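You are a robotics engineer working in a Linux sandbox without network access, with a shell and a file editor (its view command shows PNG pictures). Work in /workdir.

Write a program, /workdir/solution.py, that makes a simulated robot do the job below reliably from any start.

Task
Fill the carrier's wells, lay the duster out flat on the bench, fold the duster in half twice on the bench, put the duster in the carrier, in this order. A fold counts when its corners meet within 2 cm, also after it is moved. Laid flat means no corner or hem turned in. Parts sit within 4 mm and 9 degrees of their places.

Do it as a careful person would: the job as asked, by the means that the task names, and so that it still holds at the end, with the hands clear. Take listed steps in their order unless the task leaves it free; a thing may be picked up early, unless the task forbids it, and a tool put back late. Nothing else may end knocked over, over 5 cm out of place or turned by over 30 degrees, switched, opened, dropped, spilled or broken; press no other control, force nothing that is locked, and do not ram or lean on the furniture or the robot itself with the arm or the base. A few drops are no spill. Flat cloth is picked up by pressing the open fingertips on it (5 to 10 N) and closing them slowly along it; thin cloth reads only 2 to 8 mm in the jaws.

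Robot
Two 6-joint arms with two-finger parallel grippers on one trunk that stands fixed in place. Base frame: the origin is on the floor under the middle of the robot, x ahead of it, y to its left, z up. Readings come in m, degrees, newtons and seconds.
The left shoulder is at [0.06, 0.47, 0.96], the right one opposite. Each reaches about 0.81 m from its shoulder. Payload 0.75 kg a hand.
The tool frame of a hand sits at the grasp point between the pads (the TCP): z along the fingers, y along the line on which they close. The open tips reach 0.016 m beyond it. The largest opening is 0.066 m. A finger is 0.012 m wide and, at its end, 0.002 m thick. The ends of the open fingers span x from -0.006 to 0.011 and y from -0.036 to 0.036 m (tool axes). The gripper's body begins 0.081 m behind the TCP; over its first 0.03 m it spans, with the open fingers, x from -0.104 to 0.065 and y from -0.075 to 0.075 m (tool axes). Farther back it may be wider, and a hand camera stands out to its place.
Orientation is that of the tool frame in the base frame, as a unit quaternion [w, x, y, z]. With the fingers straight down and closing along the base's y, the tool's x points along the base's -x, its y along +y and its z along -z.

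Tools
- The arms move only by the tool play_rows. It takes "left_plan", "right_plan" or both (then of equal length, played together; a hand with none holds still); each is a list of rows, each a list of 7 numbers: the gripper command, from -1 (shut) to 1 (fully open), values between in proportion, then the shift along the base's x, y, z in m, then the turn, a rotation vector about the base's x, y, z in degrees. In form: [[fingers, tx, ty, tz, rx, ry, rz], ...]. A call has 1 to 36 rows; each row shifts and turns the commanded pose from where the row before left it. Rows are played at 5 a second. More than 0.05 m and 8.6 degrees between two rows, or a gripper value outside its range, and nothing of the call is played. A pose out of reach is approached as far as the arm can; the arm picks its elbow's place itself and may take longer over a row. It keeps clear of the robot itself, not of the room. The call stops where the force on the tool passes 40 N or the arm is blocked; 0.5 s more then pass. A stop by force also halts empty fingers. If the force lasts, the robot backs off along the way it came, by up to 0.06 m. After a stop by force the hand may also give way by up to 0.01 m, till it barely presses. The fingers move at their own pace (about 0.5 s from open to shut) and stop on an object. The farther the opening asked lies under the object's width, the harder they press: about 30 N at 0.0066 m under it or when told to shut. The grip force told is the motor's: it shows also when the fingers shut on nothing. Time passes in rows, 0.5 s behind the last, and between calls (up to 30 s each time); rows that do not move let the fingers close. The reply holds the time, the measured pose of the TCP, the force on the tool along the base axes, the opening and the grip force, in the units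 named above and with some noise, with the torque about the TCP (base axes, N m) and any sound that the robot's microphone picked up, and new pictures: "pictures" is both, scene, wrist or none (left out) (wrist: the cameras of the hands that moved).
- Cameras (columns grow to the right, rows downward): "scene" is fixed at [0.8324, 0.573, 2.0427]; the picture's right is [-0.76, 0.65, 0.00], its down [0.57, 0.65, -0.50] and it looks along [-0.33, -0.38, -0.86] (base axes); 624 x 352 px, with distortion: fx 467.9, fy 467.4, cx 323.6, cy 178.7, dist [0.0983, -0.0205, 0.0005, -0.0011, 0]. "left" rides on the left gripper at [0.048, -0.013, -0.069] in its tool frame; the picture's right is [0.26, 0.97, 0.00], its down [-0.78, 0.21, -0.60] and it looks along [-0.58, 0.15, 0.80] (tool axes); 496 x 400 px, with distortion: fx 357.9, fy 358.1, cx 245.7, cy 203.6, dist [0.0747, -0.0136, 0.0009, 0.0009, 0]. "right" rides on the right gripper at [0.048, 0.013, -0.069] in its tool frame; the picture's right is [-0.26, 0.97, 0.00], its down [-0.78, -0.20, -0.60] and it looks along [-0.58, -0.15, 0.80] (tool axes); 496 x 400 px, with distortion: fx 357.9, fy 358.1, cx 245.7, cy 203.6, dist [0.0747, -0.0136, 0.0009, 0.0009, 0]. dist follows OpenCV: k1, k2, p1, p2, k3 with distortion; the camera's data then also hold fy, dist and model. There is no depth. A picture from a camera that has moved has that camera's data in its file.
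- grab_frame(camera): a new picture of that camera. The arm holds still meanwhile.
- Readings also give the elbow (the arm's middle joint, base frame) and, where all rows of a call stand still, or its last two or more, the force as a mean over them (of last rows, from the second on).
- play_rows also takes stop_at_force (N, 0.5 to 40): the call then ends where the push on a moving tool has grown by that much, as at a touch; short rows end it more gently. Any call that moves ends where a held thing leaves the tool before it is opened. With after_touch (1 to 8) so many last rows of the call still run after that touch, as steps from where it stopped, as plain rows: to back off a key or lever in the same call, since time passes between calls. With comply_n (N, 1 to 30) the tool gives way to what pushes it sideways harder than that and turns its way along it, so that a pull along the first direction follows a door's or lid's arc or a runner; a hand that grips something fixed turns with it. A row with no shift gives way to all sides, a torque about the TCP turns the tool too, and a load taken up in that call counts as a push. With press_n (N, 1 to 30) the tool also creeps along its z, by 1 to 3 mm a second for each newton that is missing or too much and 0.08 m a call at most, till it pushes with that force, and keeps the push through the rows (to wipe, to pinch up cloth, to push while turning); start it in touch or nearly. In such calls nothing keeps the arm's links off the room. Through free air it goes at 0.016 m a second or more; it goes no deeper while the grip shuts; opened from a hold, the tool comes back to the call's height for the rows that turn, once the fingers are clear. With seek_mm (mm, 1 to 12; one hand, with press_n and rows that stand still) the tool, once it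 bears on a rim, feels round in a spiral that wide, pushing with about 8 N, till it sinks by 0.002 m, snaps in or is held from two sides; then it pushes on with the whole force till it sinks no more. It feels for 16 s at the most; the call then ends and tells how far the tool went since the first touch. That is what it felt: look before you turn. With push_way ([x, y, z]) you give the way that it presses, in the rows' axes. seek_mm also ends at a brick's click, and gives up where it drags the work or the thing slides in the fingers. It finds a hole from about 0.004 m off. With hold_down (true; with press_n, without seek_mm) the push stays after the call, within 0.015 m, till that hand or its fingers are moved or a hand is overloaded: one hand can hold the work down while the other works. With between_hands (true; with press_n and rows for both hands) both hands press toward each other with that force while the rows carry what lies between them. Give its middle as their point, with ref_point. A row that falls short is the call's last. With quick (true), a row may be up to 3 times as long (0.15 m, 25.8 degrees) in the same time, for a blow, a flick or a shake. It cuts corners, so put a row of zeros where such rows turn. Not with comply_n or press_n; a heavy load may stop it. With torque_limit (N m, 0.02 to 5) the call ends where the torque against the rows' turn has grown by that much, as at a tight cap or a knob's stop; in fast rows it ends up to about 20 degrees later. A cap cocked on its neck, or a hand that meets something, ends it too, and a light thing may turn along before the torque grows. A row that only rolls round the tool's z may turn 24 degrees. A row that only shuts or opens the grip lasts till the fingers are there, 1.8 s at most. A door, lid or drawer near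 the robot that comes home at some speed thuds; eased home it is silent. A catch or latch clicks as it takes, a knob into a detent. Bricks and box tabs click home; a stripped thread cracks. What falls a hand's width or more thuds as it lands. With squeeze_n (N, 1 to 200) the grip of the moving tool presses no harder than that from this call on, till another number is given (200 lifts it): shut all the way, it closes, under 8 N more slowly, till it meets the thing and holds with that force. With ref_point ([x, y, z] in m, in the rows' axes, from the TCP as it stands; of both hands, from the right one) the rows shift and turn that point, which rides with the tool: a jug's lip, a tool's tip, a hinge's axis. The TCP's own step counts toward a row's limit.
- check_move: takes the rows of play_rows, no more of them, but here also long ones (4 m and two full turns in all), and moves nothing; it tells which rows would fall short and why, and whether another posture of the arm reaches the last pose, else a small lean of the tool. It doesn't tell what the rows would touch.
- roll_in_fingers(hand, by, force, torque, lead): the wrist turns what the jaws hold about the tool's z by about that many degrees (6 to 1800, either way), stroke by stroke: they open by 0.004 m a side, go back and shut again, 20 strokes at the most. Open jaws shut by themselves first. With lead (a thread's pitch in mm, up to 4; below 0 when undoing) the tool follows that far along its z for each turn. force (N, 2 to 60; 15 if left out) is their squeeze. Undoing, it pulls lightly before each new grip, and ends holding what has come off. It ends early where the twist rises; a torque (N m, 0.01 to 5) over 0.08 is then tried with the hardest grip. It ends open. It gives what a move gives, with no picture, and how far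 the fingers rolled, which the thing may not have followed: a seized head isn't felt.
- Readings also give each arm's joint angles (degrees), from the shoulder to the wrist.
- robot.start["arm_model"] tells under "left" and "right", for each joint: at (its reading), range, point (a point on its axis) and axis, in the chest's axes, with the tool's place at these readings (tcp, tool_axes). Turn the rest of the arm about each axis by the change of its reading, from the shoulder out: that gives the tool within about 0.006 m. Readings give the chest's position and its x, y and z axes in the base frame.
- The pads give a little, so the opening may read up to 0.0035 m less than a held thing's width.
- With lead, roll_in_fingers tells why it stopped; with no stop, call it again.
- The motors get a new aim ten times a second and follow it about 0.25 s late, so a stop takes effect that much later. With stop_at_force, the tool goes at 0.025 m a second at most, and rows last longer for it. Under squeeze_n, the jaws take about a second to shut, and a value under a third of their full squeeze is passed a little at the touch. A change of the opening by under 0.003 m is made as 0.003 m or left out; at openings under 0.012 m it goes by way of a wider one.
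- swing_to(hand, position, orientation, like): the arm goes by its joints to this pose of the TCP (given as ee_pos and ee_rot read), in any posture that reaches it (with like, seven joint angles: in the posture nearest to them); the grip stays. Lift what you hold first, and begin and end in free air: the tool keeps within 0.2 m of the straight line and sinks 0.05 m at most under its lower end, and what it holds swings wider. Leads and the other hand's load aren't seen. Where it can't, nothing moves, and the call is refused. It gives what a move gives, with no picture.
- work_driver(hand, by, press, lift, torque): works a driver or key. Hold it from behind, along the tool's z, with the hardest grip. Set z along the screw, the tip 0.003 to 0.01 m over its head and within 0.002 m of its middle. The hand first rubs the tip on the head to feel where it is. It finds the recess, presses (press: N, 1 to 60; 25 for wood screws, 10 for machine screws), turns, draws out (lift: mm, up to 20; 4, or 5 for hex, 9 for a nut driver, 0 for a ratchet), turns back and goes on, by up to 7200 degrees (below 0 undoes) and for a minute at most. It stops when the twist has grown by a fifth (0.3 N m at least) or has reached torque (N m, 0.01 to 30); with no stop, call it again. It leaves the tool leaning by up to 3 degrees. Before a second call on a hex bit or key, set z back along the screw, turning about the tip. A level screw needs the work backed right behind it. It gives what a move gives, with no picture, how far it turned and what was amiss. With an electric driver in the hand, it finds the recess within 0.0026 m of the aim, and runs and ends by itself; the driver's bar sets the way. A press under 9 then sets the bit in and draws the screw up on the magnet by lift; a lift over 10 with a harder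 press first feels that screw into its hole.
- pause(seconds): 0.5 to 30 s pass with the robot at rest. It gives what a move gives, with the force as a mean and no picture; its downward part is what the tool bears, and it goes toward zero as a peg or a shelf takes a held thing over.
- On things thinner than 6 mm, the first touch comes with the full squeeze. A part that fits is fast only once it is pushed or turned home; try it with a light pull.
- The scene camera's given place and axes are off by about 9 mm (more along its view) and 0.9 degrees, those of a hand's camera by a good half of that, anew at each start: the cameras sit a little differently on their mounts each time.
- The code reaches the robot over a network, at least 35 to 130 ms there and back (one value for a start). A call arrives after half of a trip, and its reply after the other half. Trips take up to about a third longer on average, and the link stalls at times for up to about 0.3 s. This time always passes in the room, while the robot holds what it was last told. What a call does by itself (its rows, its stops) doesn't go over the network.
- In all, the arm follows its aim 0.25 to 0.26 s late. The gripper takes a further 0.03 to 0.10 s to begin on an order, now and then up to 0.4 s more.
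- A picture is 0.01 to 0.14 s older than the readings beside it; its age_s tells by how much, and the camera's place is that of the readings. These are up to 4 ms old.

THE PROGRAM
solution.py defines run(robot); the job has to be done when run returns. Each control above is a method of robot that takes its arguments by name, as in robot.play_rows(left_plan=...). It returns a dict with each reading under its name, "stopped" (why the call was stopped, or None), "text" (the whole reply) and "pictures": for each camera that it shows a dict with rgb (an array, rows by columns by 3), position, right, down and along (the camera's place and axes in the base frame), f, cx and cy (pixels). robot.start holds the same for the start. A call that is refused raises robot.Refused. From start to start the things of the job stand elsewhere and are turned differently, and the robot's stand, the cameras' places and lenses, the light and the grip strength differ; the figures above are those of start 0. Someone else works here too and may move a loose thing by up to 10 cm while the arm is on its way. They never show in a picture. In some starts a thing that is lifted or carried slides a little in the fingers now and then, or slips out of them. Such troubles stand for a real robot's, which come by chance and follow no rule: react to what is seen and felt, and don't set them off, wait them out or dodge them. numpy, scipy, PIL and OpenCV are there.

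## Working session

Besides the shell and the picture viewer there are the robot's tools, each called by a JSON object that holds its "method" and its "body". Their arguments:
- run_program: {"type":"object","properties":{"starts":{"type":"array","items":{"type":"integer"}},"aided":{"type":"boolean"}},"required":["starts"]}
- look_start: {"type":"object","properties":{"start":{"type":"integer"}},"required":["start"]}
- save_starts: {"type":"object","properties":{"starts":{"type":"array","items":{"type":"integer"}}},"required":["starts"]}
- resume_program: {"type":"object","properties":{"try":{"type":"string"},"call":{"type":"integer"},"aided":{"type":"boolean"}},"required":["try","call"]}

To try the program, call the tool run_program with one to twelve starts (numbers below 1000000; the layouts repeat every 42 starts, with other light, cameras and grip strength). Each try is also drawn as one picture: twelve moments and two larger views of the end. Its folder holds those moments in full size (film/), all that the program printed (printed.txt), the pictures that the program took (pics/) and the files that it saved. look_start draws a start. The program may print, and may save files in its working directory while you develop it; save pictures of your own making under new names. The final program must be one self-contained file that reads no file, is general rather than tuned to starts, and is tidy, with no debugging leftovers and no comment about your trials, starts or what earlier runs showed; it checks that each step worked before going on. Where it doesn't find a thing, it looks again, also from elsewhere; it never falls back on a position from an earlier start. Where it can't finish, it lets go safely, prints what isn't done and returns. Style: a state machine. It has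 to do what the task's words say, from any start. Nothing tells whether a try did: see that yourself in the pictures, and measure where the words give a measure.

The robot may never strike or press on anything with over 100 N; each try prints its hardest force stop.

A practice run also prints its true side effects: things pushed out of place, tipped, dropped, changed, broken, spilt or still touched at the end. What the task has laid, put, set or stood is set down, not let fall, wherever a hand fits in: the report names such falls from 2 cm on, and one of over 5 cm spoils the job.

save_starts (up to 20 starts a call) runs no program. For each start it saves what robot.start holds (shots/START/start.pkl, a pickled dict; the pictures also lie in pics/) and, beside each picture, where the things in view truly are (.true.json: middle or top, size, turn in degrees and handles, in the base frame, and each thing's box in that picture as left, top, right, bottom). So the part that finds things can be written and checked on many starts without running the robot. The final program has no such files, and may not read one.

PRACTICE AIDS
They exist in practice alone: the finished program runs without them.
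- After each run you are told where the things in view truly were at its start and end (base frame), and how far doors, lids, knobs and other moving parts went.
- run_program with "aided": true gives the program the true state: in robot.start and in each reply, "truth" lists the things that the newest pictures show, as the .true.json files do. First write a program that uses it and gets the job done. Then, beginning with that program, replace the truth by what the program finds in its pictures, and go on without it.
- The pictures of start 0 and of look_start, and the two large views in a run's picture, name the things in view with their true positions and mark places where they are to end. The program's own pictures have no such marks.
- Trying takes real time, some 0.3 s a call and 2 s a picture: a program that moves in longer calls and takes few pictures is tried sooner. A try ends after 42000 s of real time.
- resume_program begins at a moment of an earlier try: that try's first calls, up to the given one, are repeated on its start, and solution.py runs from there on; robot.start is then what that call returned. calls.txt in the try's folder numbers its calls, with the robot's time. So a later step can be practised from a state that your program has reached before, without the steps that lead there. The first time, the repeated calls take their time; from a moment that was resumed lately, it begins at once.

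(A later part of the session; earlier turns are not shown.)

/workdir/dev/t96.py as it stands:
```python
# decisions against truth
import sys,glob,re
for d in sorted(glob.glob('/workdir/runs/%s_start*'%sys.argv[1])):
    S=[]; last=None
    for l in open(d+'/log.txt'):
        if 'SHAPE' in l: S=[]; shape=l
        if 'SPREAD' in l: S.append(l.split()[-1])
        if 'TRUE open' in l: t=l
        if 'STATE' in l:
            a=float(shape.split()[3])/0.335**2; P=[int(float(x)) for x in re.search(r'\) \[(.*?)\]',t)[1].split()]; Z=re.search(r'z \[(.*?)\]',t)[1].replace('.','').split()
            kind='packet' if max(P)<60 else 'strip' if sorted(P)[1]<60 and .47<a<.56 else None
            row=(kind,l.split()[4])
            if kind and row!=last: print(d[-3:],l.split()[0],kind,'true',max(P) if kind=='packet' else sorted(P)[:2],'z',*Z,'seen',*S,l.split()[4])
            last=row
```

```bash
cd /workdir/dev; cat sol_cycle.py; cat x_iron.py; python3 t96.py 237
```

```text
import sys; sys.path.insert(0,'/workdir/dev')
from devjob import *
Job.stow_duster=Job.unfold_duster
real=Job.smooth_duster
def smooth_duster(self):
    hems(self.rig,'before'); r=real(self); hems(self.rig,'after'); return r
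Job.smooth_duster=smooth_duster
@guarded
def run(robot):
    job=Job(Proxy(robot)); numbered(job.rig.robot); job.patience=680
    job.get_ready(); job.waiting=[]; job.tray=[(job.carrier@pose(position=(0.195,0,0)),np.array([0.05,0.198,0.006]),0.0)]
    job.run(job.resume)
import sys; sys.path.insert(0,'/workdir/dev')
from devjob import *
import e_cloth
def say(rig,w):
    c=tcorners(rig); print(w,'max %.0f'%(length(c[:,None]-c).max()*1e3),(c[3,:2]*1e3).round(),*((c-at_height(c[3],BENCH))*1e3).round().astype(int),'t=%.0f'%rig.reply['time'],file=sys.__stdout__); return c
def side(rig,arm,p,name):
    T=[t for t in (arm.aiming(hand(yaw,lean),p,0.17,(0.0,-0.25)) for lean in (15,5,-5) for yaw in (-80,-60,-40)) if arm.reaches(t) and t[0,3]>0.24]
    rig.move({arm:[clear_of_bench(arm,0.08),T[0]]},speed=0.25,grips={arm:1}); shot(rig,arm,name)
@guarded
def run(robot):
    job,st=again('219_start155',467,robot); h=job.hands; rig=job.rig; arm=rig.left; V=variant()
    park(rig,rig.right); q=job.outline.corners(); d=unit(q[1]-q[3]); c=say(rig,'start')
    if V==0:
        for lift in (0.005,0.003,0.0015):
            h.press_on(arm,aloft(arm,q[3]+0.045*d+UP*0.004,tilted(hand(bearing(d)-90),d,20)),0,3); z=arm.tip[2]
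            T=shifted(arm.tool,UP*lift); rig.move({arm:[T,shifted(T,-0.05*d)]},speed=0.05); dz=arm.tip[2]-z
            rig.move({arm:raised(arm,0.05)},speed=0.1); c=say(rig,'swept %.4f (%.4f, z %.4f)'%(lift,dz,z-BENCH))
    if V==1:
        h.press_on(arm,aloft(arm,q[3]+0.03*d+UP*0.004,tilted(hand(bearing(d)-90),d,20)),0,4); T=arm.tool
        for k in (1,2,3):
            rig.move({arm:[shifted(T,UP*0.008-(k-1)*0.008*d),shifted(T,UP*0.008-k*0.008*d),shifted(T,-UP*0.003-k*0.008*d)]},speed=0.04); rig.play({arm:[None]*2})
        rig.move({arm:raised(arm,0.05)},speed=0.1); c=say(rig,'patted')
    side(rig,arm,c[3],'b')
171 185 strip true [10, 27] z 5 3 5 1 seen unfold_duster
171 279 strip true [9, 10] z 1 1 9 6 seen 8 11 fold_second
171 303 packet true 54 z 2 8 3 7 seen unfold_duster
172 319 strip true [9, 26] z 1 1 3 1 seen 31 9 fold_second
172 343 packet true 27 z 1 10 5 1 seen unfold_duster
174 159 strip true [7, 8] z 3 4 4 1 seen 8 9 fold_second
174 217 packet true 12 z 2 1 6 1 seen 10 18 unfold_duster
174 432 strip true [6, 10] z 1 1 4 7 seen 10 5 fold_second
175 189 strip true [10, 16] z 5 2 1 1 seen 10 3 fold_second
175 223 packet true 29 z 2 11 8 1 seen unfold_duster
177 167 strip true [6, 11] z 5 8 1 1 seen 9 6 fold_second
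177 209 packet true 15 z 3 3 9 1 seen 11 13 unfold_duster
177 306 strip true [3, 4] z 1 1 3 3 seen 0 4 fold_second
177 344 packet true 13 z 1 9 2 2 seen 14 21 unfold_duster
178 150 strip true [8, 9] z 4 5 3 1 seen 7 21 fold_second
178 188 packet true 9 z 2 3 9 1 seen 8 5 unfold_duster
179 230 strip true [5, 10] z 4 3 5 2 seen 10 6 fold_second
179 270 packet true 11 z 2 5 7 1 seen 18 unfold_duster
180 178 strip true [5, 18] z 1 2 4 1 seen 4 1 fold_second
180 218 packet true 26 z 1 13 6 1 seen unfold_duster
180 410 strip true [9, 11] z 1 1 8 7 seen 8 9 fold_second
181 167 strip true [5, 6] z 3 2 1 1 seen 5 7 fold_second
181 205 packet true 19 z 2 8 20 1 seen unfold_duster
181 399 strip true [6, 7] z 5 1 3 4 seen 7 8 fold_second
182 227 strip true [5, 8] z 2 8 9 1 seen 11 6 fold_second
```

```bash
cd /workdir/dev; sed -n 1,330p e_cloth.py
```

```text
from c_parts import *


# ---------------------------------------------------------------- seeing the duster

SIDE = 0.335        # of the square duster
STEP = 0.008        # the least change of shade in a millimetre that marks a hem


def yellowness(view):
    """Above zero where the picture shows the duster's colour."""
    red, green, blue = np.moveaxis(blur(view.rgb, 0.7), -1, 0)
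    hue = np.minimum(green - 0.62 * red, 1.08 * red - green) / (green + 12)
    strength = (green - blue) / (green + 20)
    pale = view.clear & (strength < 0.27) & (hue > 0) & (green > 90)
    bench = np.percentile(strength[pale], 70) if pale.sum() > 500 else 0.17
    return np.minimum(strength - bench - 0.13, 2 * hue)


def straight(points):
    """The line on the bench (a x + b y + c = 0) that fits these points."""
    dx, dy, x, y = cv2.fitLine(np.float32(points[:, :2] * 1000), cv2.DIST_HUBER, 3, 1e-2, 1e-3).ravel()
    return np.array([-dy, dx, (dy * x - dx * y) / 1000])


def crossing(first, second):
    x, y, w = np.cross(first, second)
    return np.array([x / (w or 1e-9), y / (w or 1e-9), BENCH])


Tip = collections.namedtuple("Tip", "point inward angle index")


class Outline:
    """The duster from straight above, pieced together from views."""

    def __init__(self, middle, half, step=0.002, height=BENCH + 0.003):
        self.grid, self.height = Grid(middle[:2] - half, middle[:2] + half, step), height
        self.colour = np.full(self.grid.shape, -0.2, np.float32)
        self.shade, self.creases = np.zeros((2, *self.grid.shape), np.float32)
        self.known = np.zeros(self.grid.shape, bool)
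        self.mask = self.known.copy()
        self.field = np.full(self.grid.shape, -1.0)
        self.rim = np.zeros((0, 3))

    def add(self, view):
        colour, seen = self.grid.unwarp(view, yellowness(view), self.height)
        shade = self.grid.unwarp(view, np.log(blur(view.rgb[..., 0], 1.5) + 10), self.height)[0]
        fresh = seen & ~self.known
        self.colour[fresh], self.shade[fresh], self.known = colour[fresh], shade[fresh], self.known | seen
        self.creases[fresh] = np.hypot(*np.gradient(shade, self.grid.step))[fresh]
        patches, count = ndimage.label(ndimage.binary_opening(self.colour > 0))
        if count:
            disc = cv2.getStructuringElement(cv2.MORPH_ELLIPSE, (int(0.018 / self.grid.step) | 1,) * 2)
            largest = np.uint8(patches == np.bincount(patches.ravel())[1:].argmax() + 1)
            self.mask = ndimage.binary_fill_holes(cv2.morphologyEx(largest, cv2.MORPH_CLOSE, disc))
            self.field = ndimage.distance_transform_edt(self.mask) - ndimage.distance_transform_edt(~self.mask)
            contour = max(cv2.findContours(np.uint8(self.mask), cv2.RETR_EXTERNAL, cv2.CHAIN_APPROX_NONE)[0], key=len)
            self.rim = np.c_[self.grid.place(contour[:, 0, ::-1]), np.full(len(contour), BENCH)]
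        return self

    @property
    def area(self):
        return self.mask.sum() * self.grid.step ** 2

    @property
    def middle(self):
        return at_height(self.grid.place(np.argwhere(self.mask).mean(0)), BENCH)

    @property
    def rumpled(self):
        """The area that is sharply creased, away from the hems."""
        return ((self.creases > 25) & (self.field * self.grid.step > 0.022)).sum() * self.grid.step ** 2

    def read(self, raster, points):
        return sample(raster, self.grid.cells(np.atleast_2d(points))[..., ::-1])

    def depth(self, points):
        """How far inside the outline these points lie."""
        return self.read(self.field, points) * self.grid.step

    def unseen(self):
        """The middle of the longest stretch where the duster runs out of the views, or None."""
        edges, count = ndimage.label(self.mask & ndimage.binary_dilation(~self.known, iterations=2), np.ones((3, 3)))
        if not count:
            return None
        cells = np.argwhere(edges == np.bincount(edges.ravel())[1:].argmax() + 1)
        return at_height(self.grid.place(cells.mean(0)), BENCH)

    def tips(self, reach=0.03):
        """The corners of the outline."""
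        if len(self.rim) * self.grid.step < 4 * reach:
            return []
        along = np.r_[0, np.cumsum(length(np.diff(self.rim, axis=0, append=self.rim[:1])))]

        def at(distances):
            return np.stack([np.interp(distances, along[:-1], c, period=along[-1]) for c in self.rim.T], -1)
        back, ahead = unit(at(along[:-1] - reach) - self.rim), unit(at(along[:-1] + reach) - self.rim)
        angles = np.degrees(np.arccos(np.clip((back * ahead).sum(1), -1, 1)))
        inward = unit(back + ahead)
        window = int(1.5 * reach / self.grid.step) | 1
        hidden = self.read(np.float32(ndimage.binary_dilation(~self.known, iterations=2, border_value=1)), self.rim)
        hidden = ndimage.maximum_filter1d(hidden, window, mode="wrap") > 0
        angles[hidden | (self.depth(self.rim + inward * reach / 3) < 0)] = 180
        angles += np.linspace(0, 1e-3, len(angles))     # breaks ties
        sharpest = ndimage.minimum_filter1d(angles, window, mode="wrap")
        return [Tip(self.rim[i], inward[i], angles[i], i) for i in np.flatnonzero((angles == sharpest) & (angles < 135))]

    def sharpened(self, tip):
        """The tip where its two flanks meet, if they are straight enough for that."""
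        for first, last in ((0.014, 0.07), (0.007, 0.04)):
            offsets = np.arange(first / self.grid.step, last / self.grid.step).astype(int)
            flanks = [self.rim[(tip.index + side * offsets) % len(self.rim)] for side in (1, -1)]
            lines = [straight(flank) for flank in flanks]
            point, bent = crossing(*lines), max((flank[:, :2] @ line[:2]).std() for flank, line in zip(flanks, lines))
            if length(point - tip.point) < 0.85 * first and bent < 0.0012:
                back, ahead = (unit(flank.mean(0) - point) for flank in flanks)
                return Tip(point, unit(back + ahead), np.degrees(np.arccos(back @ ahead)), tip.index)
        return tip

    def roughness(self, tip):
        """How creased the cloth looks behind a tip."""
        points = np.array([tip.point + distance * way(bearing(tip.inward) + angle)
                           for distance in np.arange(0.012, 0.06, 0.003) for angle in range(-40, 41, 5)])
        points = points[self.depth(points) > 0.007]
        return self.read(self.creases, points).mean() if len(points) else np.inf

    def bulge(self, first, second):
        """How far the outline between two tips strays from the straight line."""
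        rim = np.roll(self.rim, -first.index, 0) - first.point
        offsets, split = abs(rim @ np.cross(UP, unit(second.point - first.point))), second.index - first.index
        return min(offsets[:split].max(), offsets[split:].max())

    def near_tips(self):
        """The tips nearest the robot: on the right, on the left."""
        return [min(self.tips(), key=lambda tip: tip.point @ way(side)) for side in (45, -45)]

    def near_hem_free(self):
        """Whether a whole hem lies nearest the robot, with the rest of the duster opened out behind it."""
        if self.area < 0.4 * SIDE ** 2 or len(self.tips()) < 2:
            return False
        right, left = self.near_tips()
        across = left.point - right.point
        behind = ((self.rim - right.point) @ np.cross(unit(across), UP)).max()
        print('   NEARHEM', right.angle.round(), left.angle.round(), length(across).round(3), behind.round(3), self.bulge(right, left))  # DEV
        return abs(length(across) - SIDE + 0.01) < 0.02 and max(right.angle, left.angle) < 112 and behind > 0.62 * SIDE \
            and self.bulge(right, left) < 0.025

    def offset(self, point, inward, half=0.008):
        """How far inward of a point the duster begins, along a short stretch of its edge; NaN if that is not seen."""
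        offsets, found = np.arange(-0.05, 0.05, 0.0005), []
        for aside in np.arange(-half, half, 0.002):
            line = point + aside * np.cross(UP, inward) + offsets[:, None] * inward
            entry = (self.depth(line) > 0).argmax()
            if entry >= 6 and self.read(np.float32(self.known), line[entry - 6]) > 0.99:
                found.append(offsets[entry])
        return np.median(found) if len(found) > 2 else np.nan

    def top_hem(self, point, inward, half=0.012):
        """How far inward of a point the innermost hem runs. It shows as a sharp step in the shade."""
        offsets = np.arange(-0.015, 0.05, 0.001)
        fan = point + np.arange(-half, half, 0.001)[:, None, None] * np.cross(UP, inward) + offsets[:, None] * inward
        entries = (self.depth(fan) > 0).argmax(1)[:, None]
        shade = np.take_along_axis(self.read(self.shade, fan), np.clip(np.arange(len(offsets)), entries + 3, len(offsets) - 1), 1)
        sharp, smooth = (abs(ndimage.gaussian_filter(shade, (3, width), (0, 1))) for width in (0.7, 3))
        return np.median(np.where(sharp - smooth > STEP, offsets - 0.001, offsets[entries]).max(1))

    def spread(self, corner, first, second, buried):
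        """How far apart the corners of the layers lie, where sides of these directions meet. buried: those seen before."""
        diagonal = unit(first + second)
        most = 0.02 + max(self.top_hem(corner, diagonal, 0.005) - 0.012, 0)      # hems cross the diagonal; wrinkles seldom do
        top = corner + sum(min(self.top_hem(corner + 0.033 * side, inward), most) * inward for side, inward in ((first, second), (second, first)))
        blunt = self.top_hem(top, diagonal, 0.005) - 0.0025
        top = top + diagonal * (blunt if 0.002 < blunt < 0.016 else 0)      # its tip may be tucked under
        rim = np.vstack([top, self.rim[length(self.rim - corner) < 0.05]])
        points = rim[[0, (rim @ (first + 0.4 * second)).argmin(), (rim @ (second + 0.4 * first)).argmin()]]
        points = np.vstack([points, *(point for point in buried if length(point - corner) < 0.06)])
        print('   POINTS', *(points[:, :2] * 1e3).round().astype(int))  # DEV
        return length(points[:, None] - points).max()

    def corners(self):
        """Where the four sides, taken as straight, meet: near right, far right, far left, near left."""
        corners = np.c_[cv2.boxPoints(cv2.minAreaRect(np.float32(self.rim[:, :2]))), np.full(4, BENCH)]
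        corners = corners[np.argsort([bearing(corner - corners.mean(0)) for corner in corners])]
        corners = np.roll(corners, -np.argmax(unit(np.roll(corners, -1, 0) - corners)[:, 0]), 0)
        lines = []
        for first, second in zip(corners, np.roll(corners, -1, 0)):
            inward = np.cross(UP, unit(second - first))
            fan = np.linspace(first, second, 30)[4:-4, None] + np.arange(-0.005, 0.1, 0.0005)[:, None] * inward
            lines.append(straight(fan[np.arange(len(fan)), (self.depth(fan) > 0).argmax(1)]))
        return np.array([crossing(lines[i - 1], lines[i]) for i in range(4)])

    def folds(self, allowance=0.0):
        """0, 1 or 2 where this is the outline of the duster flat, or neatly folded so often; else None."""
        if self.area < SIDE ** 2 / 5:
            return None
        corners = self.corners()
        sides = length(corners - np.roll(corners, -1, 0))
        strays = self.depth(np.linspace(corners, np.roll(corners, -1, 0), 40)[2:-2])
        print('   SHAPE area %.4f sides' % self.area, (sides * 1e3).round(), 'corners', (self.depth(corners) * 1e3).round(), 'strays', (strays.min(0) * 1e3).round(), (strays.max(0) * 1e3).round(), 'at', corners[0, :2])  # DEV
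        if self.depth(corners).min() < -0.012 - allowance or abs(strays).max() > 0.011 + allowance:
            return None
        for folds, shares, most in ((0, (1, 1), 0.012), (1, (0.5, 1), 0.009), (2, (0.5, 0.5), 0.009)):
            excess = sides - SIDE * np.tile(shares, 2)
            if excess.min() > -0.014 - allowance / 2 and excess.max() < most + allowance / 2:
                return None if folds == 2 and self.rumpled > 4e-4 else folds
        return None

    def loose_corners(self):
        """If it lies about flat or folded: the corners that may be curled, each with its way inward and its bluntness."""
        folds = self.folds(0.02)
        if folds is None:
            return []
        corners = self.corners()
        blunt = -self.depth(corners)
        return [(corners[i], unit(unit(corners[[i - 1, i - 3]] - corners[i]).sum(0)), blunt[i])
                for i in (np.flatnonzero(blunt > 0.008), (3, 0), (3,))[folds]]


def overhead(arm, point, distance, yaw=0.0):
    """A pose that shows a point from as steeply above as the arm can reach."""
    toward, best = arm.toward(point), None
    for spot, lean in itertools.product((-0.15, -0.3), range(-25, 45, 5)):
        tool = arm.aiming(hand(toward + yaw, lean, toward), point, distance, (0.0, spot))
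        steepness = unit(apply(tool, arm.mount[:3, 3]) - point)[2] + 0.1 * spot
        if (best is None or steepness > best[0]) and tool[2, 3] > BENCH + 0.09 and arm.stretch(tool) < 0.95 \
                and arm.reaches(tool):
            best = steepness, tool
    return viewpoint(arm, point, distance) if best is None else best[1]


def onlooker(rig, point):
    """The arm that is to look at a point. The other one gets out of its way."""
    arm = rig.left if point[1] > -0.08 else rig.right
    park(rig, rig.other(arm))
    return arm


def survey(rig, expected):
    """Look until the whole outline of the duster has been seen. Returns None if it is not there."""
    arm, outline, aim = onlooker(rig, expected), Outline(expected, 0.55), expected
    for sway in (0, 0, 0, 15, -15, 0):
        rig.move({arm: [clear_of_bench(arm), overhead(arm, aim, 0.46, sway)]}, speed=0.3, grips={arm: 1})
        outline.add(rig.look(arm))
        if outline.area < 0.002:
            return None
        edge = outline.unseen()
        if edge is None:
            break
        aim = edge + 0.04 * unit(edge - outline.middle)
    return outline


def close_look(rig, arm, point):
    """The outline round a point, from just above it."""
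    rig.move({arm: [clear_of_bench(arm), overhead(arm, point, 0.24)]}, speed=0.25, grips={arm: 1})
    return Outline(point, 0.09, 0.001).add(rig.look(arm))


def corner_spread(rig, corners, index, buried):
    """From close by: how far apart the layers lie at one corner of the folded duster."""
    corner, arm = corners[index], onlooker(rig, corners.mean(0))
    first, second = unit(corners[[index - 1, index - 3]] - corner)
    outline = close_look(rig, arm, corner + 0.02 * (first + second))
    spread = outline.spread(corner, first, second, buried)
    draw(rig, outline, 'spread', [corner, *buried]); print('   SPREAD %d %.0f' % (index, 1e3 * spread))  # DEV
    return spread


def find_duster(rig, carrier, expected):
    """The duster's outline: looked for where it is expected, then from the scene camera, then along the bench."""
    outline = None if expected is None else survey(rig, expected)
    if outline is None:
        park(rig, *rig.arms)
        rough = Outline(carrier[:3, 3], 0.9, 0.004).add(rig.look_scene())
        spots = [rough.middle] if rough.area > 0.005 else []
        for spot in spots + list(apply(carrier, [(0.05, 0.4, 0), (0.05, 0.1, 0), (0.3, 0.4, 0), (0.05, 0.65, 0)])):
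            outline = outline or survey(rig, spot)
    if outline is None:
        raise Setback("the duster is not found")
    return outline


# ---------------------------------------------------------------- taking hold of the duster

DOWN = [0, 0, -1]
GAPE = 0.036        # the opening for letting go
LIP = 0.008         # between a hem and the fingertip that stands on the bench beside it
MARGIN = 0.008      # between a corner's hold and the hem that it carries
END_HOLD = 0.068    # between the hold on the once folded duster's end and its hems
SCOOP = 0.028       # how far a finger goes under the folded duster's crease
NEAREST = 0.252     # the least x at which a hand on the bench keeps clear of the robot's stand
HELD = 0.0008       # least opening of fingers that hold cloth
DOUBLED = 0.00205   # the same for two layers

# A way to pinch: the opening, how closely the hand follows the inner finger, and its tilt onto the outer finger.
Pinch = collections.namedtuple("Pinch", "opening follow tilt", defaults=(0.0, 0.0))
ONE_PLY, TWO_PLY, SWEEP = Pinch(0.034, 0.7, 3.2), Pinch(0.057, 1.0, 2.5), Pinch(0.0, 1.15, -3.0)

# Where a hold was taken, the bearings (from the hand's yaw) of the hem that it carries and of the way out of the
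# cloth, and how much of that hem's length it takes up.
Hold = collections.namedtuple("Hold", "tool hem outward inset", defaults=(0.0, 90.0, 0.034))


def edge_hold(tool, inward):
    return Hold(tool, outward=bearing(-inward) - bearing(tool[:3, 1]) + 90)


def yaw_of(arm):
    """The hand's yaw, were it stood upright."""
    axis = np.cross(arm.tool[:3, 2], -UP)
    return bearing(turn(unit(axis) * np.arccos(-arm.tool[2, 2])) @ arm.tool[:3, 1]) - 90


def easiest(arm, tools, suits=lambda tool: True, easy=0.93):
    """The first pose well within reach, else the least stretched one within reach at all, else None."""
    for tool in sorted(tools, key=lambda tool: max(arm.stretch(tool), easy)):
        if arm.stretch(tool) < 0.965 and suits(tool) and arm.reaches(tool):
            return tool
    return None


def has_room(tool, opening, solids):
    """Whether a hand with its fingertips near the bench keeps clear of the robot's stand and of the solids."""
    points = apply(tool, hand_points(opening))
    points[:, 2] = np.maximum(points[:, 2], BENCH + 0.005)
    return min(tool[0, 3], backed(tool, 0.12)[0, 3]) > NEAREST and clearance(points, solids) > 0.003


def aloft(arm, point, rotation, easy=0.93):
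```

```bash
cd /workdir/dev; sed -n 330,760p e_cloth.py
```

```text
def aloft(arm, point, rotation, easy=0.93):
    """A pose with the fingertips at a point, leaning out of a rotation as far as the reach needs, or None."""
    most = 43 + 400 * np.clip(point[2] - BENCH - 0.02, 0, 0.1)
    tools = [holding(tilted(rotation, way(arm.toward(point)), lean), point) for lean in (*np.arange(0, most, 2.5), -10, -20, -30)]
    return easiest(arm, tools, lambda tool: tool[2, 2] < -np.cos(np.radians(most)), easy)


def tilted(rotation, toward, degrees):
    """The rotation with the fingertips pointing that much farther along a level direction."""
    return turn(np.cross(toward, UP) * np.radians(degrees)) @ rotation


def raised(arm, height):
    tool = aloft(arm, arm.tip + UP * height, arm.tool[:3, :3])
    return backed(arm.tool, height) if tool is None else tool


def clear_of_bench(arm, height=0.12):
    if arm.tip[2] > BENCH + height:
        return arm.tool
    tool = aloft(arm, at_height(arm.tip, BENCH + height), hand(yaw_of(arm)))
    return backed(arm.tool, height) if tool is None else tool


def hand_solid(tool, margin):
    """The gripper's body as an obstacle for the other hand."""
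    return tool @ pose(position=(-0.02, 0, -0.25)), np.array([0.085, 0.075, 0.11]), margin


def over_hem(arm, point, inward, solids, style, freedom=20):
    """A pose with one fingertip on the cloth and the other on the bench beside the hem, or None."""
    toward, tools = arm.toward(point), []
    for change, lean in itertools.product(sorted(range(-freedom, freedom + 1, 10), key=abs), (*range(0, 46, 5), -15)):
        closing = way(bearing(inward) + change)
        rotation = tilted(hand(toward + wrap(bearing(closing) + 90 - toward, 180), lean), closing, style.tilt)
        tools.append(holding(rotation, point + (style.opening - LIP) / 2 * inward - LIP / 2 * closing))
    return easiest(arm, tools, lambda tool: has_room(tool, style.opening, solids)
                   and arm.reaches(pinching(tool, inward, style, 0.01)))


def pinching(tool, inward, style, width):
    """The pose of a hand that began its pinch at this one, when its fingers have come to that width."""
    closing = np.sign(tool[:3, 1] @ inward) * unit(at_height(tool[:3, 1], 0))
    return shifted(tool, style.follow * (style.opening - width) / 2 * closing)


def scooping(point, inward, tilt, width):
    """The pose of a hand that tilts onto its outer finger, with that finger's tip at a point."""
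    return holding(hand(bearing(inward) - 90, tilt, bearing(inward)), point, TIP - (0, width / 2, 0))


def sawing(arm, point, inward, solids):
    """Poses that work a fingertip under the crease at a point, or None. It saws along the crease so as to drag no cloth in."""
    sways = 0.012 * np.r_[0, np.tile([1, 0, -1, 0], 5)]
    points = point + np.outer(np.linspace(-0.02, SCOOP, len(sways)), inward) + np.outer(sways, np.cross(inward, UP))
    for change, first in itertools.product((0, -8, 8, -16), (36, 39, 42, 45, 33)):
        tools = [scooping(at, way(bearing(inward) + change), tilt, OPENING) for at, tilt in zip(points, np.linspace(first, first + 8, len(points)))]
        if has_room(tools[0], OPENING, solids) and arm.reaches(tools[0]) and easiest(arm, tools[-1:]) is not None:
            return tools
    return None


def over_corner(arm, tip, other, solids, margin=MARGIN):
    """A pose for pinching a tip, its way into the cloth, and the way of the hem that runs toward another point.

    The fingers close along that hem if the arm can reach so, else across it."""
    side = np.sign(np.cross(tip.inward, other - tip.point)[2]) or 1.0
    along = way(bearing(tip.inward) + side * min(tip.angle, 100) / 2)
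    across = side * np.cross(along, UP)
    tool = over_hem(arm, tip.point + margin * across, along, solids, ONE_PLY)
    if tool is not None:
        return tool, along, along
    return over_hem(arm, tip.point + 0.018 * along, across, solids, ONE_PLY, 30), across, along


def lane(carrier, *least):
    """A frame for the work between the carrier and the bench's left end; the duster's near right corner is to lie at its origin."""
    frame = holding(spin(min(bearing(carrier[:3, 0]), 0.0)), apply(carrier, (0.215, 0.228, 0)), np.array([SIDE, 0, 0]))
    least = np.minimum(least, (np.inf, apply(carrier, (-0.1, 0.345, 0))[1]))
    return shifted(frame, frame[:3, :2] @ np.maximum(least - frame[:2, 3], 0))


class ClothHands:
    """What the hands can do with the duster. Each step raises a Setback where it fails."""

    def __init__(self, rig):
        self.rig, self.left, self.right = rig, rig.left, rig.right
        self.holds = {}
        self.pinched = False        # since the duster was last smoothed; pinched cloth stays curled
        self.skim = 0.002       # how far over its pressed height a finger works its way under the crease
        self.carrier, self.solids = None, []

    def press_on(self, arm, tool, opening, force):
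        """Bring the fingertips down to a pose and press them on what lies there."""
        if tool is None:
            raise Setback("a place on the duster is out of reach")
        rig = self.rig
        rig.move({arm: [shifted(tool, UP * 0.08), shifted(tool, UP * 0.045)]}, grips={arm: order(opening)}, squeeze_n=200)
        rig.move({arm: shifted(tool, UP * 0.025)}, speed=0.08)
        rig.move({arm: shifted(tool, UP * 0.009)}, speed=0.06)
        if length(gap(arm.tool, shifted(tool, UP * 0.009))[3:]) > 0.012:
            raise Setback("the hand did not get to the duster")
        rig.play({arm: [None] * 6}, press_n=force, push_way=DOWN)

    def slide(self, arm, tools, opening):
        """Press on the duster at the first pose and slide it, with all its layers, to the last."""
        if any(tool is None for tool in tools):
            raise Setback("a place is out of reach")
        self.press_on(arm, tools[0], opening, 3)
        if tools[1:]:
            lows = [apply(tool, hand_points(opening))[:, 2].min() for tool in (arm.tool, *tools[1:])]
            self.rig.move({arm: [shifted(tool, UP * (lows[0] - low)) for tool, low in zip(tools[1:], lows[1:])]},
                          speed=0.05, press_n=3, push_way=DOWN)
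            note(self.rig, 'SLID', arm, tools[-1])  # DEV
        self.rig.move({arm: raised(arm, 0.05)}, speed=0.1)

    def glide(self, arm, tool, inward, style, widths, force):
        """Press the fingertips on the cloth, and keep them so while they go through these widths."""
        self.press_on(arm, tool, style.opening, force)
        tools = [pinching(tool, inward, style, max(width, 0.004)) for width in widths]
        rows = [np.r_[order(width), step[3:], 0, 0, 0].tolist() for width, step in zip(widths[1:], map(gap, tools, tools[1:]))]
        self.rig.take(self.rig.robot.play_rows(**{arm.side + "_plan": rows}, press_n=force, push_way=DOWN))
        arm.grip = rows[-1][0]

    def smooth(self, corner, inward, blunt):
        """Where a hand has room: hold a curled corner down with one fingertip, and sweep the other out over its tip."""
        inset = np.clip(2 * blunt + 0.012, 0.04, 0.058)
        widths = np.linspace(0, inset + 0.008, 9)
        for arm in self.rig.arms:
            tool = over_hem(arm, corner + (inset + LIP) * inward, inward, self.solids, SWEEP, 10)
            if tool is not None and has_room(pinching(tool, inward, SWEEP, widths[-1]), widths[-1], self.solids):
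                park(self.rig, self.rig.other(arm))
                self.glide(arm, tool, inward, SWEEP, widths, 4)
                return self.rig.move({arm: raised(arm, 0.07)}, speed=0.1)
        print('   NOSMOOTH', corner)  # DEV

    def pinch(self, arm, tool, inward, style, least=HELD + 0.0003):
        """Close the fingertips slowly along the cloth and lift; without a good hold, smooth it out again."""
        rig, self.pinched = self.rig, True
        self.glide(arm, tool, inward, style, np.r_[np.arange(style.opening, 0.006, -0.005), 0, 0], 7)
        if rig.reply["stopped"]:
            print('   GATHER', rig.reply["stopped"][60:200], arm.force, rig.other(arm).force)  # DEV
            rig.set_grip(arm, 0)
        rig.move({arm: shifted(arm.tool, UP * 0.025)}, speed=0.08)
        note(rig, 'PINCH', arm)  # DEV
        if arm.width >= least:
            return True
        rig.move({arm: shifted(pinching(tool, inward, style, 0.004), 0.012 * UP)}, speed=0.08)
        self.stroke({arm: -inward})
        return False

    def carry(self, goals, speed=0.2):
        """Take the hands that hold the duster through their poses (with no speed, one a row), and see that it came along."""
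        if any(tool is None for tools in goals.values() for tool in tools):
            raise Setback("a place is out of reach")
        widths = {arm: arm.width for arm in goals}
        if speed is None:
            self.rig.play(goals, quick=True)
        else:
            self.rig.move(goals, speed)
        for arm, tools in goals.items():
            note(self.rig, 'carried', arm, tools[-1])  # DEV
            if arm.width < HELD <= widths[arm]:
                raise Setback("the duster slipped out of the fingers")
            if length(gap(arm.tool, tools[-1])[3:]) > 0.04:
                raise Setback("a hand that carries the duster was held up")

    def stroke(self, ways):
        """Open the fingers, stroke the hem outward with the inner ones and lift them off."""
        self.rig.play({arm: [None] * 3 for arm in ways}, dict.fromkeys(ways, order(GAPE)))
        strokes = {}
        for arm, outward in ways.items():
            rotation = tilted(hand(yaw_of(arm)), outward, 8)
            tools = (aloft(arm, arm.tip + out * outward - UP * 0.003, rotation, 0.95) for out in np.linspace(0.012, 0.044, 9))
            tools = list(itertools.takewhile(lambda tool: tool is not None and has_room(tool, GAPE, self.solids), tools))
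            strokes[arm] = [tools[0], tools[-1]] if tools else [arm.tool] * 2
        self.rig.move(strokes, speed=0.08)
        self.rig.move({arm: clear_of_bench(arm) for arm in ways})

    def release(self):
        self.stroke({arm: way(yaw_of(arm) + hold.outward) for arm, hold in self.holds.items()})
        self.holds.clear()

    def put_down(self):
        """Lay down what may still be held: where it was taken if that is near, else in the open."""
        holds = self.holds
        if any(arm.width >= HELD for arm in holds):
            for arm in [arm for arm in holds if arm.width < HELD and arm.tip[2] > BENCH + 0.15]:
                self.rig.set_grip(arm, GAPE)
                del holds[arm]
        park(self.rig, *(arm for arm in self.rig.arms if arm not in holds))
        if all(arm.tip[2] < BENCH + 0.15 for arm in holds):
            tools = {arm: hold.tool if length(gap(arm.tool, hold.tool)[3:]) < 0.12 else arm.tool for arm, hold in holds.items()}
            self.rig.move({arm: shifted(tool, UP * (0.012 - clearance(apply(tool, hand_points(GAPE)), self.solids)))
                           for arm, tool in tools.items()}, speed=0.1)
            self.release()
        elif len(holds) == 1:
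            self.trail_out(*holds)
        else:
            self.lay_away(min(length(self.left.tip - self.right.tip), 0.3))

    # -------- one hand on a crumpled duster

    def dragging(self, tip, goal, inward):
        """Poses for dragging a tip to a goal with the left hand's fingertips, or None."""
        arm, turned = self.left, wrap(bearing(inward) - bearing(tip.inward))
        points = np.linspace(tip.point + 0.018 * tip.inward, goal + 0.018 * inward, 5)
        yaws = arm.toward(points[2]) + np.linspace(-0.5, 0.5, 5) * np.clip(turned, -100, 100)
        tools = [aloft(arm, point, hand(yaw)) for point, yaw in zip(points, yaws)]
        return tools if all(tool is not None and has_room(tool, 0, self.solids) for tool in tools) else None

    def overhang(self, points):
        """How far points of the duster lie too near the bench's edge, or the robot, to be pinched."""
        return np.maximum(-0.146 - apply(inverse(self.carrier), points)[..., 0], NEAREST - 0.005 - points[..., 0])

    def standing_on(self, outline, near):
        """A hand, and a pose for it with both fingertips on the duster, as close to a point as may be."""
        spots = outline.grid.points(BENCH)[::5, ::5][outline.mask[::5, ::5]]
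        spots = spots[self.overhang(spots) < -0.018]
        depths = outline.depth(spots) if len(spots) else np.zeros(0)
        spots = spots[depths > min(0.022, 0.8 * depths.max(initial=0))]
        for arm, spot in itertools.product(self.rig.arms, spots[np.argsort(length(spots - near))]):
            tool = aloft(arm, spot, hand(arm.toward(spot)))
            if tool is not None and has_room(tool, OPENING, self.solids):
                park(self.rig, self.rig.other(arm))
                return arm, tool
        raise Setback("the duster is out of reach")

    def draw_in(self, outline):
        """Slide the part of the duster that lies nearest the robot farther onto the bench."""
        arm, tool = self.standing_on(outline, outline.rim[self.overhang(outline.rim).argmax()])
        ends = [aloft(arm, apply(tool, TIP) + 0.055 * way(toward), tool[:3, :3]) for toward in (0, 30, 60)]
        self.slide(arm, [tool, next((end for end in ends if end is not None and has_room(end, GAPE, self.solids)), None)], GAPE)

    def take_top(self, arm, tool, styles):
        """Pinch the top layer, with both fingertips on it, in the first of these ways that holds."""
        closing = unit(at_height(tool[:3, 1], 0))
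        if not any(self.pinch(arm, tool, closing, style) for style in styles):
            raise Setback("the fingers got no hold of the duster")
        self.holds[arm] = Hold(arm.tool)

    def peeling(self, outline, start, end):
        """Poses that carry the top layer between two points (ahead, left) counted from the near left corner, or None."""
        corners = outline.corners()
        ahead = unit(corners[2] - corners[3])
        start, end = corners[3] + np.array([start, end]) @ [ahead, np.cross(UP, ahead)]
        tools = [aloft(self.left, start + share * (end - start) + UP * height, hand(bearing(ahead)))
                 for share, height in ((0, 0), (0.15, 0.075), (0.5, 0.105), (0.85, 0.07), (1, 0.025))]
        clear = outline.depth(start) > 0.02 and apply(inverse(self.carrier), end)[1] > 0.22
        return tools if clear and all(tool is not None and has_room(tool, GAPE, self.solids) for tool in tools) else None

    def peel(self, tools):
        park(self.rig, self.right)
        self.take_top(self.left, tools[0], map(Pinch, (0.037, 0.04, 0.043, 0.05)))
        self.holds[self.left] = Hold(tools[0], outward=-90)
        self.carry({self.left: tools[1:]}, speed=0.12)
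        self.release()

    def fetch(self, outline):
        """Pinch the duster's top layer and lift it, so that it falls open, and trail it out. Returns where it was let go."""
        arm, tool = self.standing_on(outline, outline.middle - way(np.random.uniform(-60, 60)))
        self.take_top(arm, tool, map(Pinch, (0.037, 0.05, OPENING)))
        self.carry({arm: [clear_of_bench(arm, 0.3)]})
        return self.trail_out(arm)

    def trail_out(self, arm):
        """Lay the duster that hangs from one hand down in a line, its lowest corner first. Returns where it was let go."""
        frame = lane(self.carrier, 0.275, -0.01)
        legs = (((0.06, 0.12, 0.5), (-0.05, 0.08, 0.5), (0.03, 0.1, 0.3), (0.22, 0.19, 0.1), (0.37, 0.26, 0.025))
                if arm is self.left else ((0.16, 0.12, 0.42), (0.14, 0.11, 0.2), (0.06, 0.04, 0.025)))
        self.carry({arm: [aloft(arm, point, hand(arm.toward(point))) for point in apply(frame, legs)]})
        self.release()
        return apply(frame, legs[-1])

    # -------- both hands on a hem

    def take_corner(self, arm, tip, other, solids):
        """Look at a tip closely and pinch it by the hem that runs toward another point."""
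        for margin in MARGIN + np.array([0, 0.002, 0.005]):
            outline = close_look(self.rig, arm, tip.point + 0.02 * tip.inward)
            near = [seen for seen in outline.tips() if length(seen.point - tip.point) < 0.05]
            if not near:
                draw(self.rig, outline, 'lost')  # DEV
                raise Setback("the duster's corner is no longer where it was seen")
            tip = outline.sharpened(min(near, key=lambda seen: length(seen.point - tip.point) + seen.angle / 2000))
            tool, inward, along = over_corner(arm, tip, other, solids, margin)
            draw(self.rig, outline, 'tip', [] if tool is None else apply(tool, [TIP + [0, s * GAPE / 2, 0] for s in (1, -1)]))  # DEV
            if self.pinch(arm, tool, inward, ONE_PLY):
                yaw = yaw_of(arm)
                self.holds[arm] = Hold(arm.tool, bearing(along) - yaw, bearing(-inward) - yaw, 0.024 + 0.004 * (inward @ along))
                return
        raise Setback("the fingers got no hold of the duster")

    def take_hem(self, first, second):
        """The right hand takes one tip, then the left hand the other."""
        park(self.rig, self.left)
        self.take_corner(self.right, first, second.point, self.solids)
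        self.take_corner(self.left, second, first.point, self.solids + [hand_solid(self.right.tool, 0.02)])
        if self.right.width < HELD:
            raise Setback("the duster slipped out of the fingers")
        self.carry({arm: [raised(arm, 0.07)] for arm in self.holds})

    @property
    def whole_hem(self):
        """The distance of hands that hold a whole hem between them."""
        return SIDE - sum(hold.inset for hold in self.holds.values())

    def hem_poses(self, frame, span, legs):
        """Poses of the hands that carry a hem along the frame. A leg is (x, height) or (x, height, lean, toward)."""
        goals, apart = {}, np.clip(400 * (0.26 - span), 0, 35)      # on a short hem the hands lean away from each other
        for arm, y, side in ((self.right, 0.0, 1), (self.left, span, -1)):
            ahead, goals[arm] = bearing(frame[:3, 0]), []
            for x, z, lean, toward in ((*leg, apart, 90)[:4] for leg in legs):
                rotation = hand(ahead + side * 90 - self.holds[arm].hem, lean, ahead + side * toward)
                goals[arm].append(aloft(arm, apply(frame, (x, y + self.holds[self.right].inset, z)), rotation))
        return goals

    def carry_hem(self, frame, span, legs, speed=0.2):
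        self.carry(self.hem_poses(frame, span, legs), speed)

    def put_hem(self, frame, span):
        """Set the held hem down along the frame's y axis, drawn straight, so that its corners fall outward.

        A corner that stands up between the fingers is stroked flat; one that is doubled down springs out by itself."""
        doubled = {arm: arm.width > DOUBLED for arm in self.holds}
        for x, height, stretch, speed in ((MARGIN + 0.02, 0.04, 0, 0.1), (MARGIN, 0.014, 0.012, 0.06)):
            self.carry({arm: self.hem_poses(shifted(frame, -stretch / 2 * frame[:3, 1]), span + stretch,
                                            [(x, height + 0.008, -20, 90) if doubled[arm] else (x, height, 25, 90)])[arm]
                        for arm in doubled}, speed)
        self.stroke({arm: way(yaw_of(arm) + hold.outward) * (not doubled[arm]) for arm, hold in self.holds.items()})
        self.holds.clear()

    def hang_up(self):
        """Lift the hem and draw the hands apart, to its length or until it is taut. Returns their distance."""
        left, right, pulls = self.left, self.right, []
        span = min(length(left.tip - right.tip) - 0.003, self.whole_hem)
        self.carry_hem(lane(self.carrier, 0.275, -0.01), span, [(0.07, 0.38)])
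        away = unit(at_height(left.tip - right.tip, 0))
        while span < self.whole_hem - 0.01 and len(pulls) < 20:
            before = length(left.tip - right.tip)
            self.carry({left: [shifted(left.tool, away * 0.012)]}, speed=0.08)
            pulls.append((right.force - left.force) @ away / 2)
            span = length(left.tip - right.tip)
            if span - before < 0.006 or pulls[-1] - pulls[0] > 2.5:
                return span - 0.008
        return self.whole_hem

    def draw_over_edge(self, frame, span):
        """Lower the hanging duster before the bench and draw it over the edge, till its lower hem lies at the frame's origin."""
        before = apply(inverse(frame) @ self.carrier, [(-0.185, 0.25, 0), (-0.185, 0.55, 0)])[:, 0].min()
        self.carry_hem(frame, span, [(before, 0.38)])
        self.rig.take(self.rig.robot.pause(seconds=1.0))
        hems(self.rig, 'hung')  # DEV
        self.carry_hem(frame, span, [(before, 0.27)])
        self.carry_hem(frame, span, [(-0.02, 0.26), (0.09, 0.22), (0.17, 0.175)], speed=0.15)
        self.carry_hem(frame, span, [(0.2, 0.16)], speed=0.06)
        hems(self.rig, 'drawn')  # DEV

    def lay_away(self, span):
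        """Lay the hanging duster out from the bench's edge on, and let go as far away as the right hand reaches."""
        frame = lane(self.carrier, 0.28, -0.01)
        self.draw_over_edge(frame, span)
        ends = itertools.product(np.arange(0.32, 0.15, -0.01), np.arange(0.015, 0.05, 0.01))
        for reach, height in sorted(ends, key=lambda end: end[1] - 0.5 * end[0]):
            legs = [(reach - 0.02, 0.09), (reach, height)]
            tools = itertools.chain(*self.hem_poses(frame, span, legs).values())
            if all(tool is not None and has_room(tool, GAPE, self.solids) for tool in tools):
                break
        print('   LAY span %.3f release at %.3f %.3f' % (span, reach, height))  # DEV
        if reach < 0.285:       # too short to lay it flat: its near corners are to be taken next
            self.carry_hem(frame, span, [(0.235, 0.17)], speed=0.08)
        self.carry_hem(frame, span, legs, speed=0.15)
        self.release()

    def swing_out(self, span):
        """Swing the hanging duster out, so that its far hem lands beyond the hands' reach, and draw it straight."""
        frame = lane(self.carrier, 0.275, -0.01)
        for reach in np.arange(0.31, 0.15, -0.01):
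            if self.hem_poses(frame, span, [(reach + 0.005, 0.365)])[self.right][0] is not None:
                break
        print('   SWING span %.3f reach %.3f' % (span, reach))  # DEV
        legs = [(reach - short, height) for short, height in
                ((0.27, 0.365), (0.18, 0.365), (0.09, 0.365), (0, 0.365), (0, 0.345), (0.025, 0.245), (0.07, 0.16), (0.09, 0.14))]
        self.carry_hem(frame, span, legs[:1])
        self.rig.take(self.rig.robot.pause(seconds=2.0))
        self.carry_hem(frame, span, legs[1:], speed=None)
        self.carry_hem(frame, span, [(0.09, 0.085)], speed=0.12)
        self.put_hem(frame, span)

    # -------- folding

    def lower_corner(self, arm, expected, inward):
        """The tip that lies on the bench, seen from the hand above it; None while it is hidden."""
        view = self.rig.look(arm)
        outline, fingers = Outline(expected, 0.14, 0.001).add(view), view.on_level(view.pixels(arm.tip), BENCH)[0]
        tips = [outline.sharpened(tip) for tip in outline.tips(0.018) if tip.inward @ inward > 0.7 and length(tip.point - fingers) > 0.022]
        draw(self.rig, outline, 'hem', [expected]); print('   CORNER', arm.side, [(((t.point - expected)[:2] * 1e3).round(), int(t.angle)) for t in tips])  # DEV
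        return min(tips, key=lambda tip: tip.point @ inward, default=None)

    def lower_hem(self, frame):
        """Carry the held hem back till each hand has seen its lower corner. Returns those that were seen."""
        corners, aside = {}, 0.0
        self.carry_hem(frame, self.whole_hem, [(0.15, 0.125, 20, 145)], speed=0.1)
        for leg in ((0.11, 0.095), (0.08, 0.075), (0.05, 0.06), (0.02, 0.055)):
            self.carry_hem(shifted(frame, aside * frame[:3, 1]), self.whole_hem, [(*leg, 45, 145)], speed=0.1)
            for arm, y, inward in ((self.right, 0, 45), (self.left, SIDE, -45)):
                tip = None if arm in corners else self.lower_corner(arm, apply(frame, (0.02, y + aside, 0)), frame[:3, :3] @ way(inward))
                if tip is not None:
                    corners[arm], aside = tip.point, np.clip(apply(inverse(frame), tip.point)[1] - y, -0.04, 0.01)
            if len(corners) == 2:
                break
        return corners

    def fold_square(self):
        """Lay the held duster's lower half anew, and bring the held hem back onto the corners that are seen lying there."""
        frame, drift = lane(self.carrier, 0.3, 0.03), np.zeros(3)       # the lower half may land beside the hands' way
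        for leeway in (0.015, 0.02, 0.028):
            self.draw_over_edge(shifted(frame, -drift / 2), self.whole_hem)
            corners = self.lower_hem(shifted(frame, drift / 2))
            if self.left not in corners:
                continue
            left = corners[self.left]
            hem, aside = left - corners.get(self.right, left), apply(inverse(frame), left)[1] - SIDE
            if abs(length(hem) - SIDE + 0.005) < leeway and unit(hem) @ frame[:3, 1] > 0.975 and aside < 0.035:
                found = holding(spin(bearing(hem) - 90.4), left - hem / 2, np.array([0.005, SIDE / 2 - 0.002, 0]))
                return self.put_hem(found, self.whole_hem)
            drift = frame[:3, 1] * np.clip(aside + drift @ frame[:3, 1] / 2, -0.05, 0.02)
        self.swing_out(self.whole_hem)
        raise Setback("the duster's lower half does not lie straight")

    def edge_point(self, arm, corner, along, inward, distance):
```

```bash
cd /workdir/runs; for s in 171 172 175 179 180 181 182; do echo == $s; grep -E "HEMS|STATE|NOSMOOTH" 237_start$s/log.txt | grep -v open_duster | cut -c1-170 | head -14; done | head -90
```

```text
== 171
 70 HEMS hung [210 363  95] [185  46  46] [201  31 364] [204 308 399]
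 74 HEMS drawn [263 319   1] [255 -12   1] [497   2 158] [506 279 166]
 88 HEMS before [313 315   1] [291 -16   1] [617 -28   1] [643 282   7]
103 HEMS after [312 315   1] [291 -16   1] [620 -39   1] [643 282   7]
103 STATE folds 0 fold_first t=198
124 HEMS hung [208 334 389] [187  64 390] [161  17 114] [220 315  73]
128 HEMS drawn [527 309 155] [508  31 151] [335 -27  11] [322 300   2]
143 HEMS hung [214 360 389] [196  93 378] [193  51  98] [241 355  71]
147 HEMS drawn [530 332 157] [510  57 156] [347 -10  10] [329 319   4]
166 HEMS before [339 304   9] [334 -21   3] [305 -22   5] [347 311   1]
185 HEMS after [341 303   5] [332 -25   3] [306 -19   5] [348 309   1]
185 STATE folds 0 unfold_duster t=321
209 STATE folds 0 fold_first t=370
230 HEMS hung [222 372  87] [202  46  88] [184  59 403] [212 337 405]
== 172
 82 HEMS hung [253 332 119] [192  28  99] [208  41 383] [234 319 406]
 86 HEMS drawn [260 332   1] [272  -1   1] [486  29 154] [504 306 170]
 98 HEMS before [300 339   1] [291   3   1] [616   0   4] [633 318   6]
 98    NOSMOOTH [ 0.6118 -0.0043  0.74  ]
107 HEMS after [300 339   1] [291   3   1] [616   0   4] [633 318   6]
107 STATE folds 0 fold_first t=188
146 HEMS before [267 293   1] [277 -32   1] [596 -32   1] [601 297   6]
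146    NOSMOOTH [ 0.2721 -0.0413  0.74  ]
153 HEMS after [267 293   1] [277 -32   1] [596 -32   1] [601 297   6]
153 STATE folds 0 fold_first t=261
186 HEMS hung [222 338 387] [206  54 379] [217  61  69] [247 380 100]
190 HEMS drawn [510 327 157] [497  34 145] [284  63   4] [336 388   1]
203 HEMS hung [222 331 388] [207  45 394] [212  39  82] [253 360  96]
207 HEMS drawn [510 318 155] [493  26 151] [281  51   5] [333 377   1]
== 175
 69 HEMS hung [268 290  75] [213 -14  90] [221  20 395] [243 303 390]
 73 HEMS drawn [261 307 -14] [260 -25   1] [487   6 167] [511 285 161]
 87 HEMS before [306 324   1] [323  -7   1] [649   7  11] [636 328   1]
 99 HEMS after [306 324   1] [323  -7   1] [649   7  11] [640 330   1]
 99 STATE folds 0 fold_first t=189
145 HEMS hung [235 338 402] [234  72 392] [224  48  86] [259 369 100]
149 HEMS drawn [518 324 171] [515  48 161] [302  44   1] [344 368   8]
168 HEMS before [335 372   8] [311  50   3] [300  44   1] [344 374   1]
185 HEMS after [341 370   5] [310  57   2] [297  48   1] [350 371   1]
189 STATE folds 1 fold_second t=338
214 HEMS before [341 362   1] [362 362  16] [350 378  17] [349 363   1]
223 HEMS after [350 358   2] [377 353  11] [358 372   8] [358 358   1]
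223 STATE folds 1 unfold_duster t=399
239 STATE folds 0 unfold_duster t=433
== 179
 97 HEMS hung [245 287  93] [203 -14 106] [223  20 391] [226 299 407]
101 HEMS drawn [262 298   1] [278 -35   1] [496   1 165] [510 276 178]
161 STATE folds 0 fold_first t=276
182 HEMS hung [229 334 391] [205  67 396] [175  52  78] [224 356  74]
186 HEMS drawn [526 316 163] [498  41 161] [308  18  14] [317 344   1]
209 HEMS before [318 347   6] [306  23   5] [307  14   8] [314 344   1]
226 HEMS after [318 346   4] [309  25   3] [310  15   5] [315 343   2]
230 STATE folds 1 fold_second t=381
257 HEMS before [321 353   2] [324 358   7] [319 347  10] [317 350   1]
268 HEMS after [319 351   2] [322 356   5] [317 346   7] [316 348   1]
270 STATE folds 1 unfold_duster t=448
284 STATE folds 0 unfold_duster t=472
300 STATE folds 0 unfold_duster t=501
326 HEMS hung [285 344 100] [230 298 392] [203  13 403] [191  27  71]
== 180
 69 HEMS hung [210 362  88] [184  42  64] [186  48 384] [209 329 389]
 73 HEMS drawn [259 355   1] [232  24   1] [484  30 162] [508 306 157]
 89 HEMS before [271 351   1] [267  18   1] [596  12   1] [608 342   5]
 89    NOSMOOTH [0.5988 0.009  0.74  ]
 99 HEMS after [271 351   1] [267  18   1] [596  12   1] [608 342   5]
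 99 STATE folds 0 fold_first t=181
132 HEMS hung [196 340 400] [179  70 381] [175  55  80] [201 370  84]
136 HEMS drawn [510 318 169] [497  42 155] [309  29   8] [339 358   1]
155 HEMS before [310 333   3] [306   7   5] [303   0   4] [327 338   1]
174 HEMS after [311 330   1] [299   1   2] [304   2   4] [328 335   1]
178 STATE folds 1 fold_second t=300
194 STATE folds 1 fold_second t=324
218 STATE folds 1 unfold_duster t=367
234 STATE folds 0 unfold_duster t=396
== 181
 72 HEMS hung [210 348 111] [182  31  56] [195  13 386] [207 295 390]
 76 HEMS drawn [270 346   1] [235  17   1] [466   9 170] [486 292 159]
 87 STATE folds 0 fold_first t=166
120 HEMS hung [193 289 401] [194  22 387] [174 -21 102] [202 304  85]
124 HEMS drawn [485 290 176] [486  15 158] [317 -33   1] [288 296   1]
144 HEMS before [289 302   5] [321 -24   3] [313 -37   1] [285 297   1]
163 HEMS after [289 299   3] [313 -34   2] [315 -38   1] [286 294   1]
167 STATE folds 1 fold_second t=290
181 STATE folds 1 fold_second t=312
205 STATE folds 1 unfold_duster t=357
219 STATE folds 0 unfold_duster t=382
233 STATE folds 0 unfold_duster t=406
270 HEMS hung [231 332  83] [202 295 389] [179  15 391] [190   8  61]
274 HEMS drawn [297 333   1] [480 291 160] [458  12 158] [270   1   1]
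```

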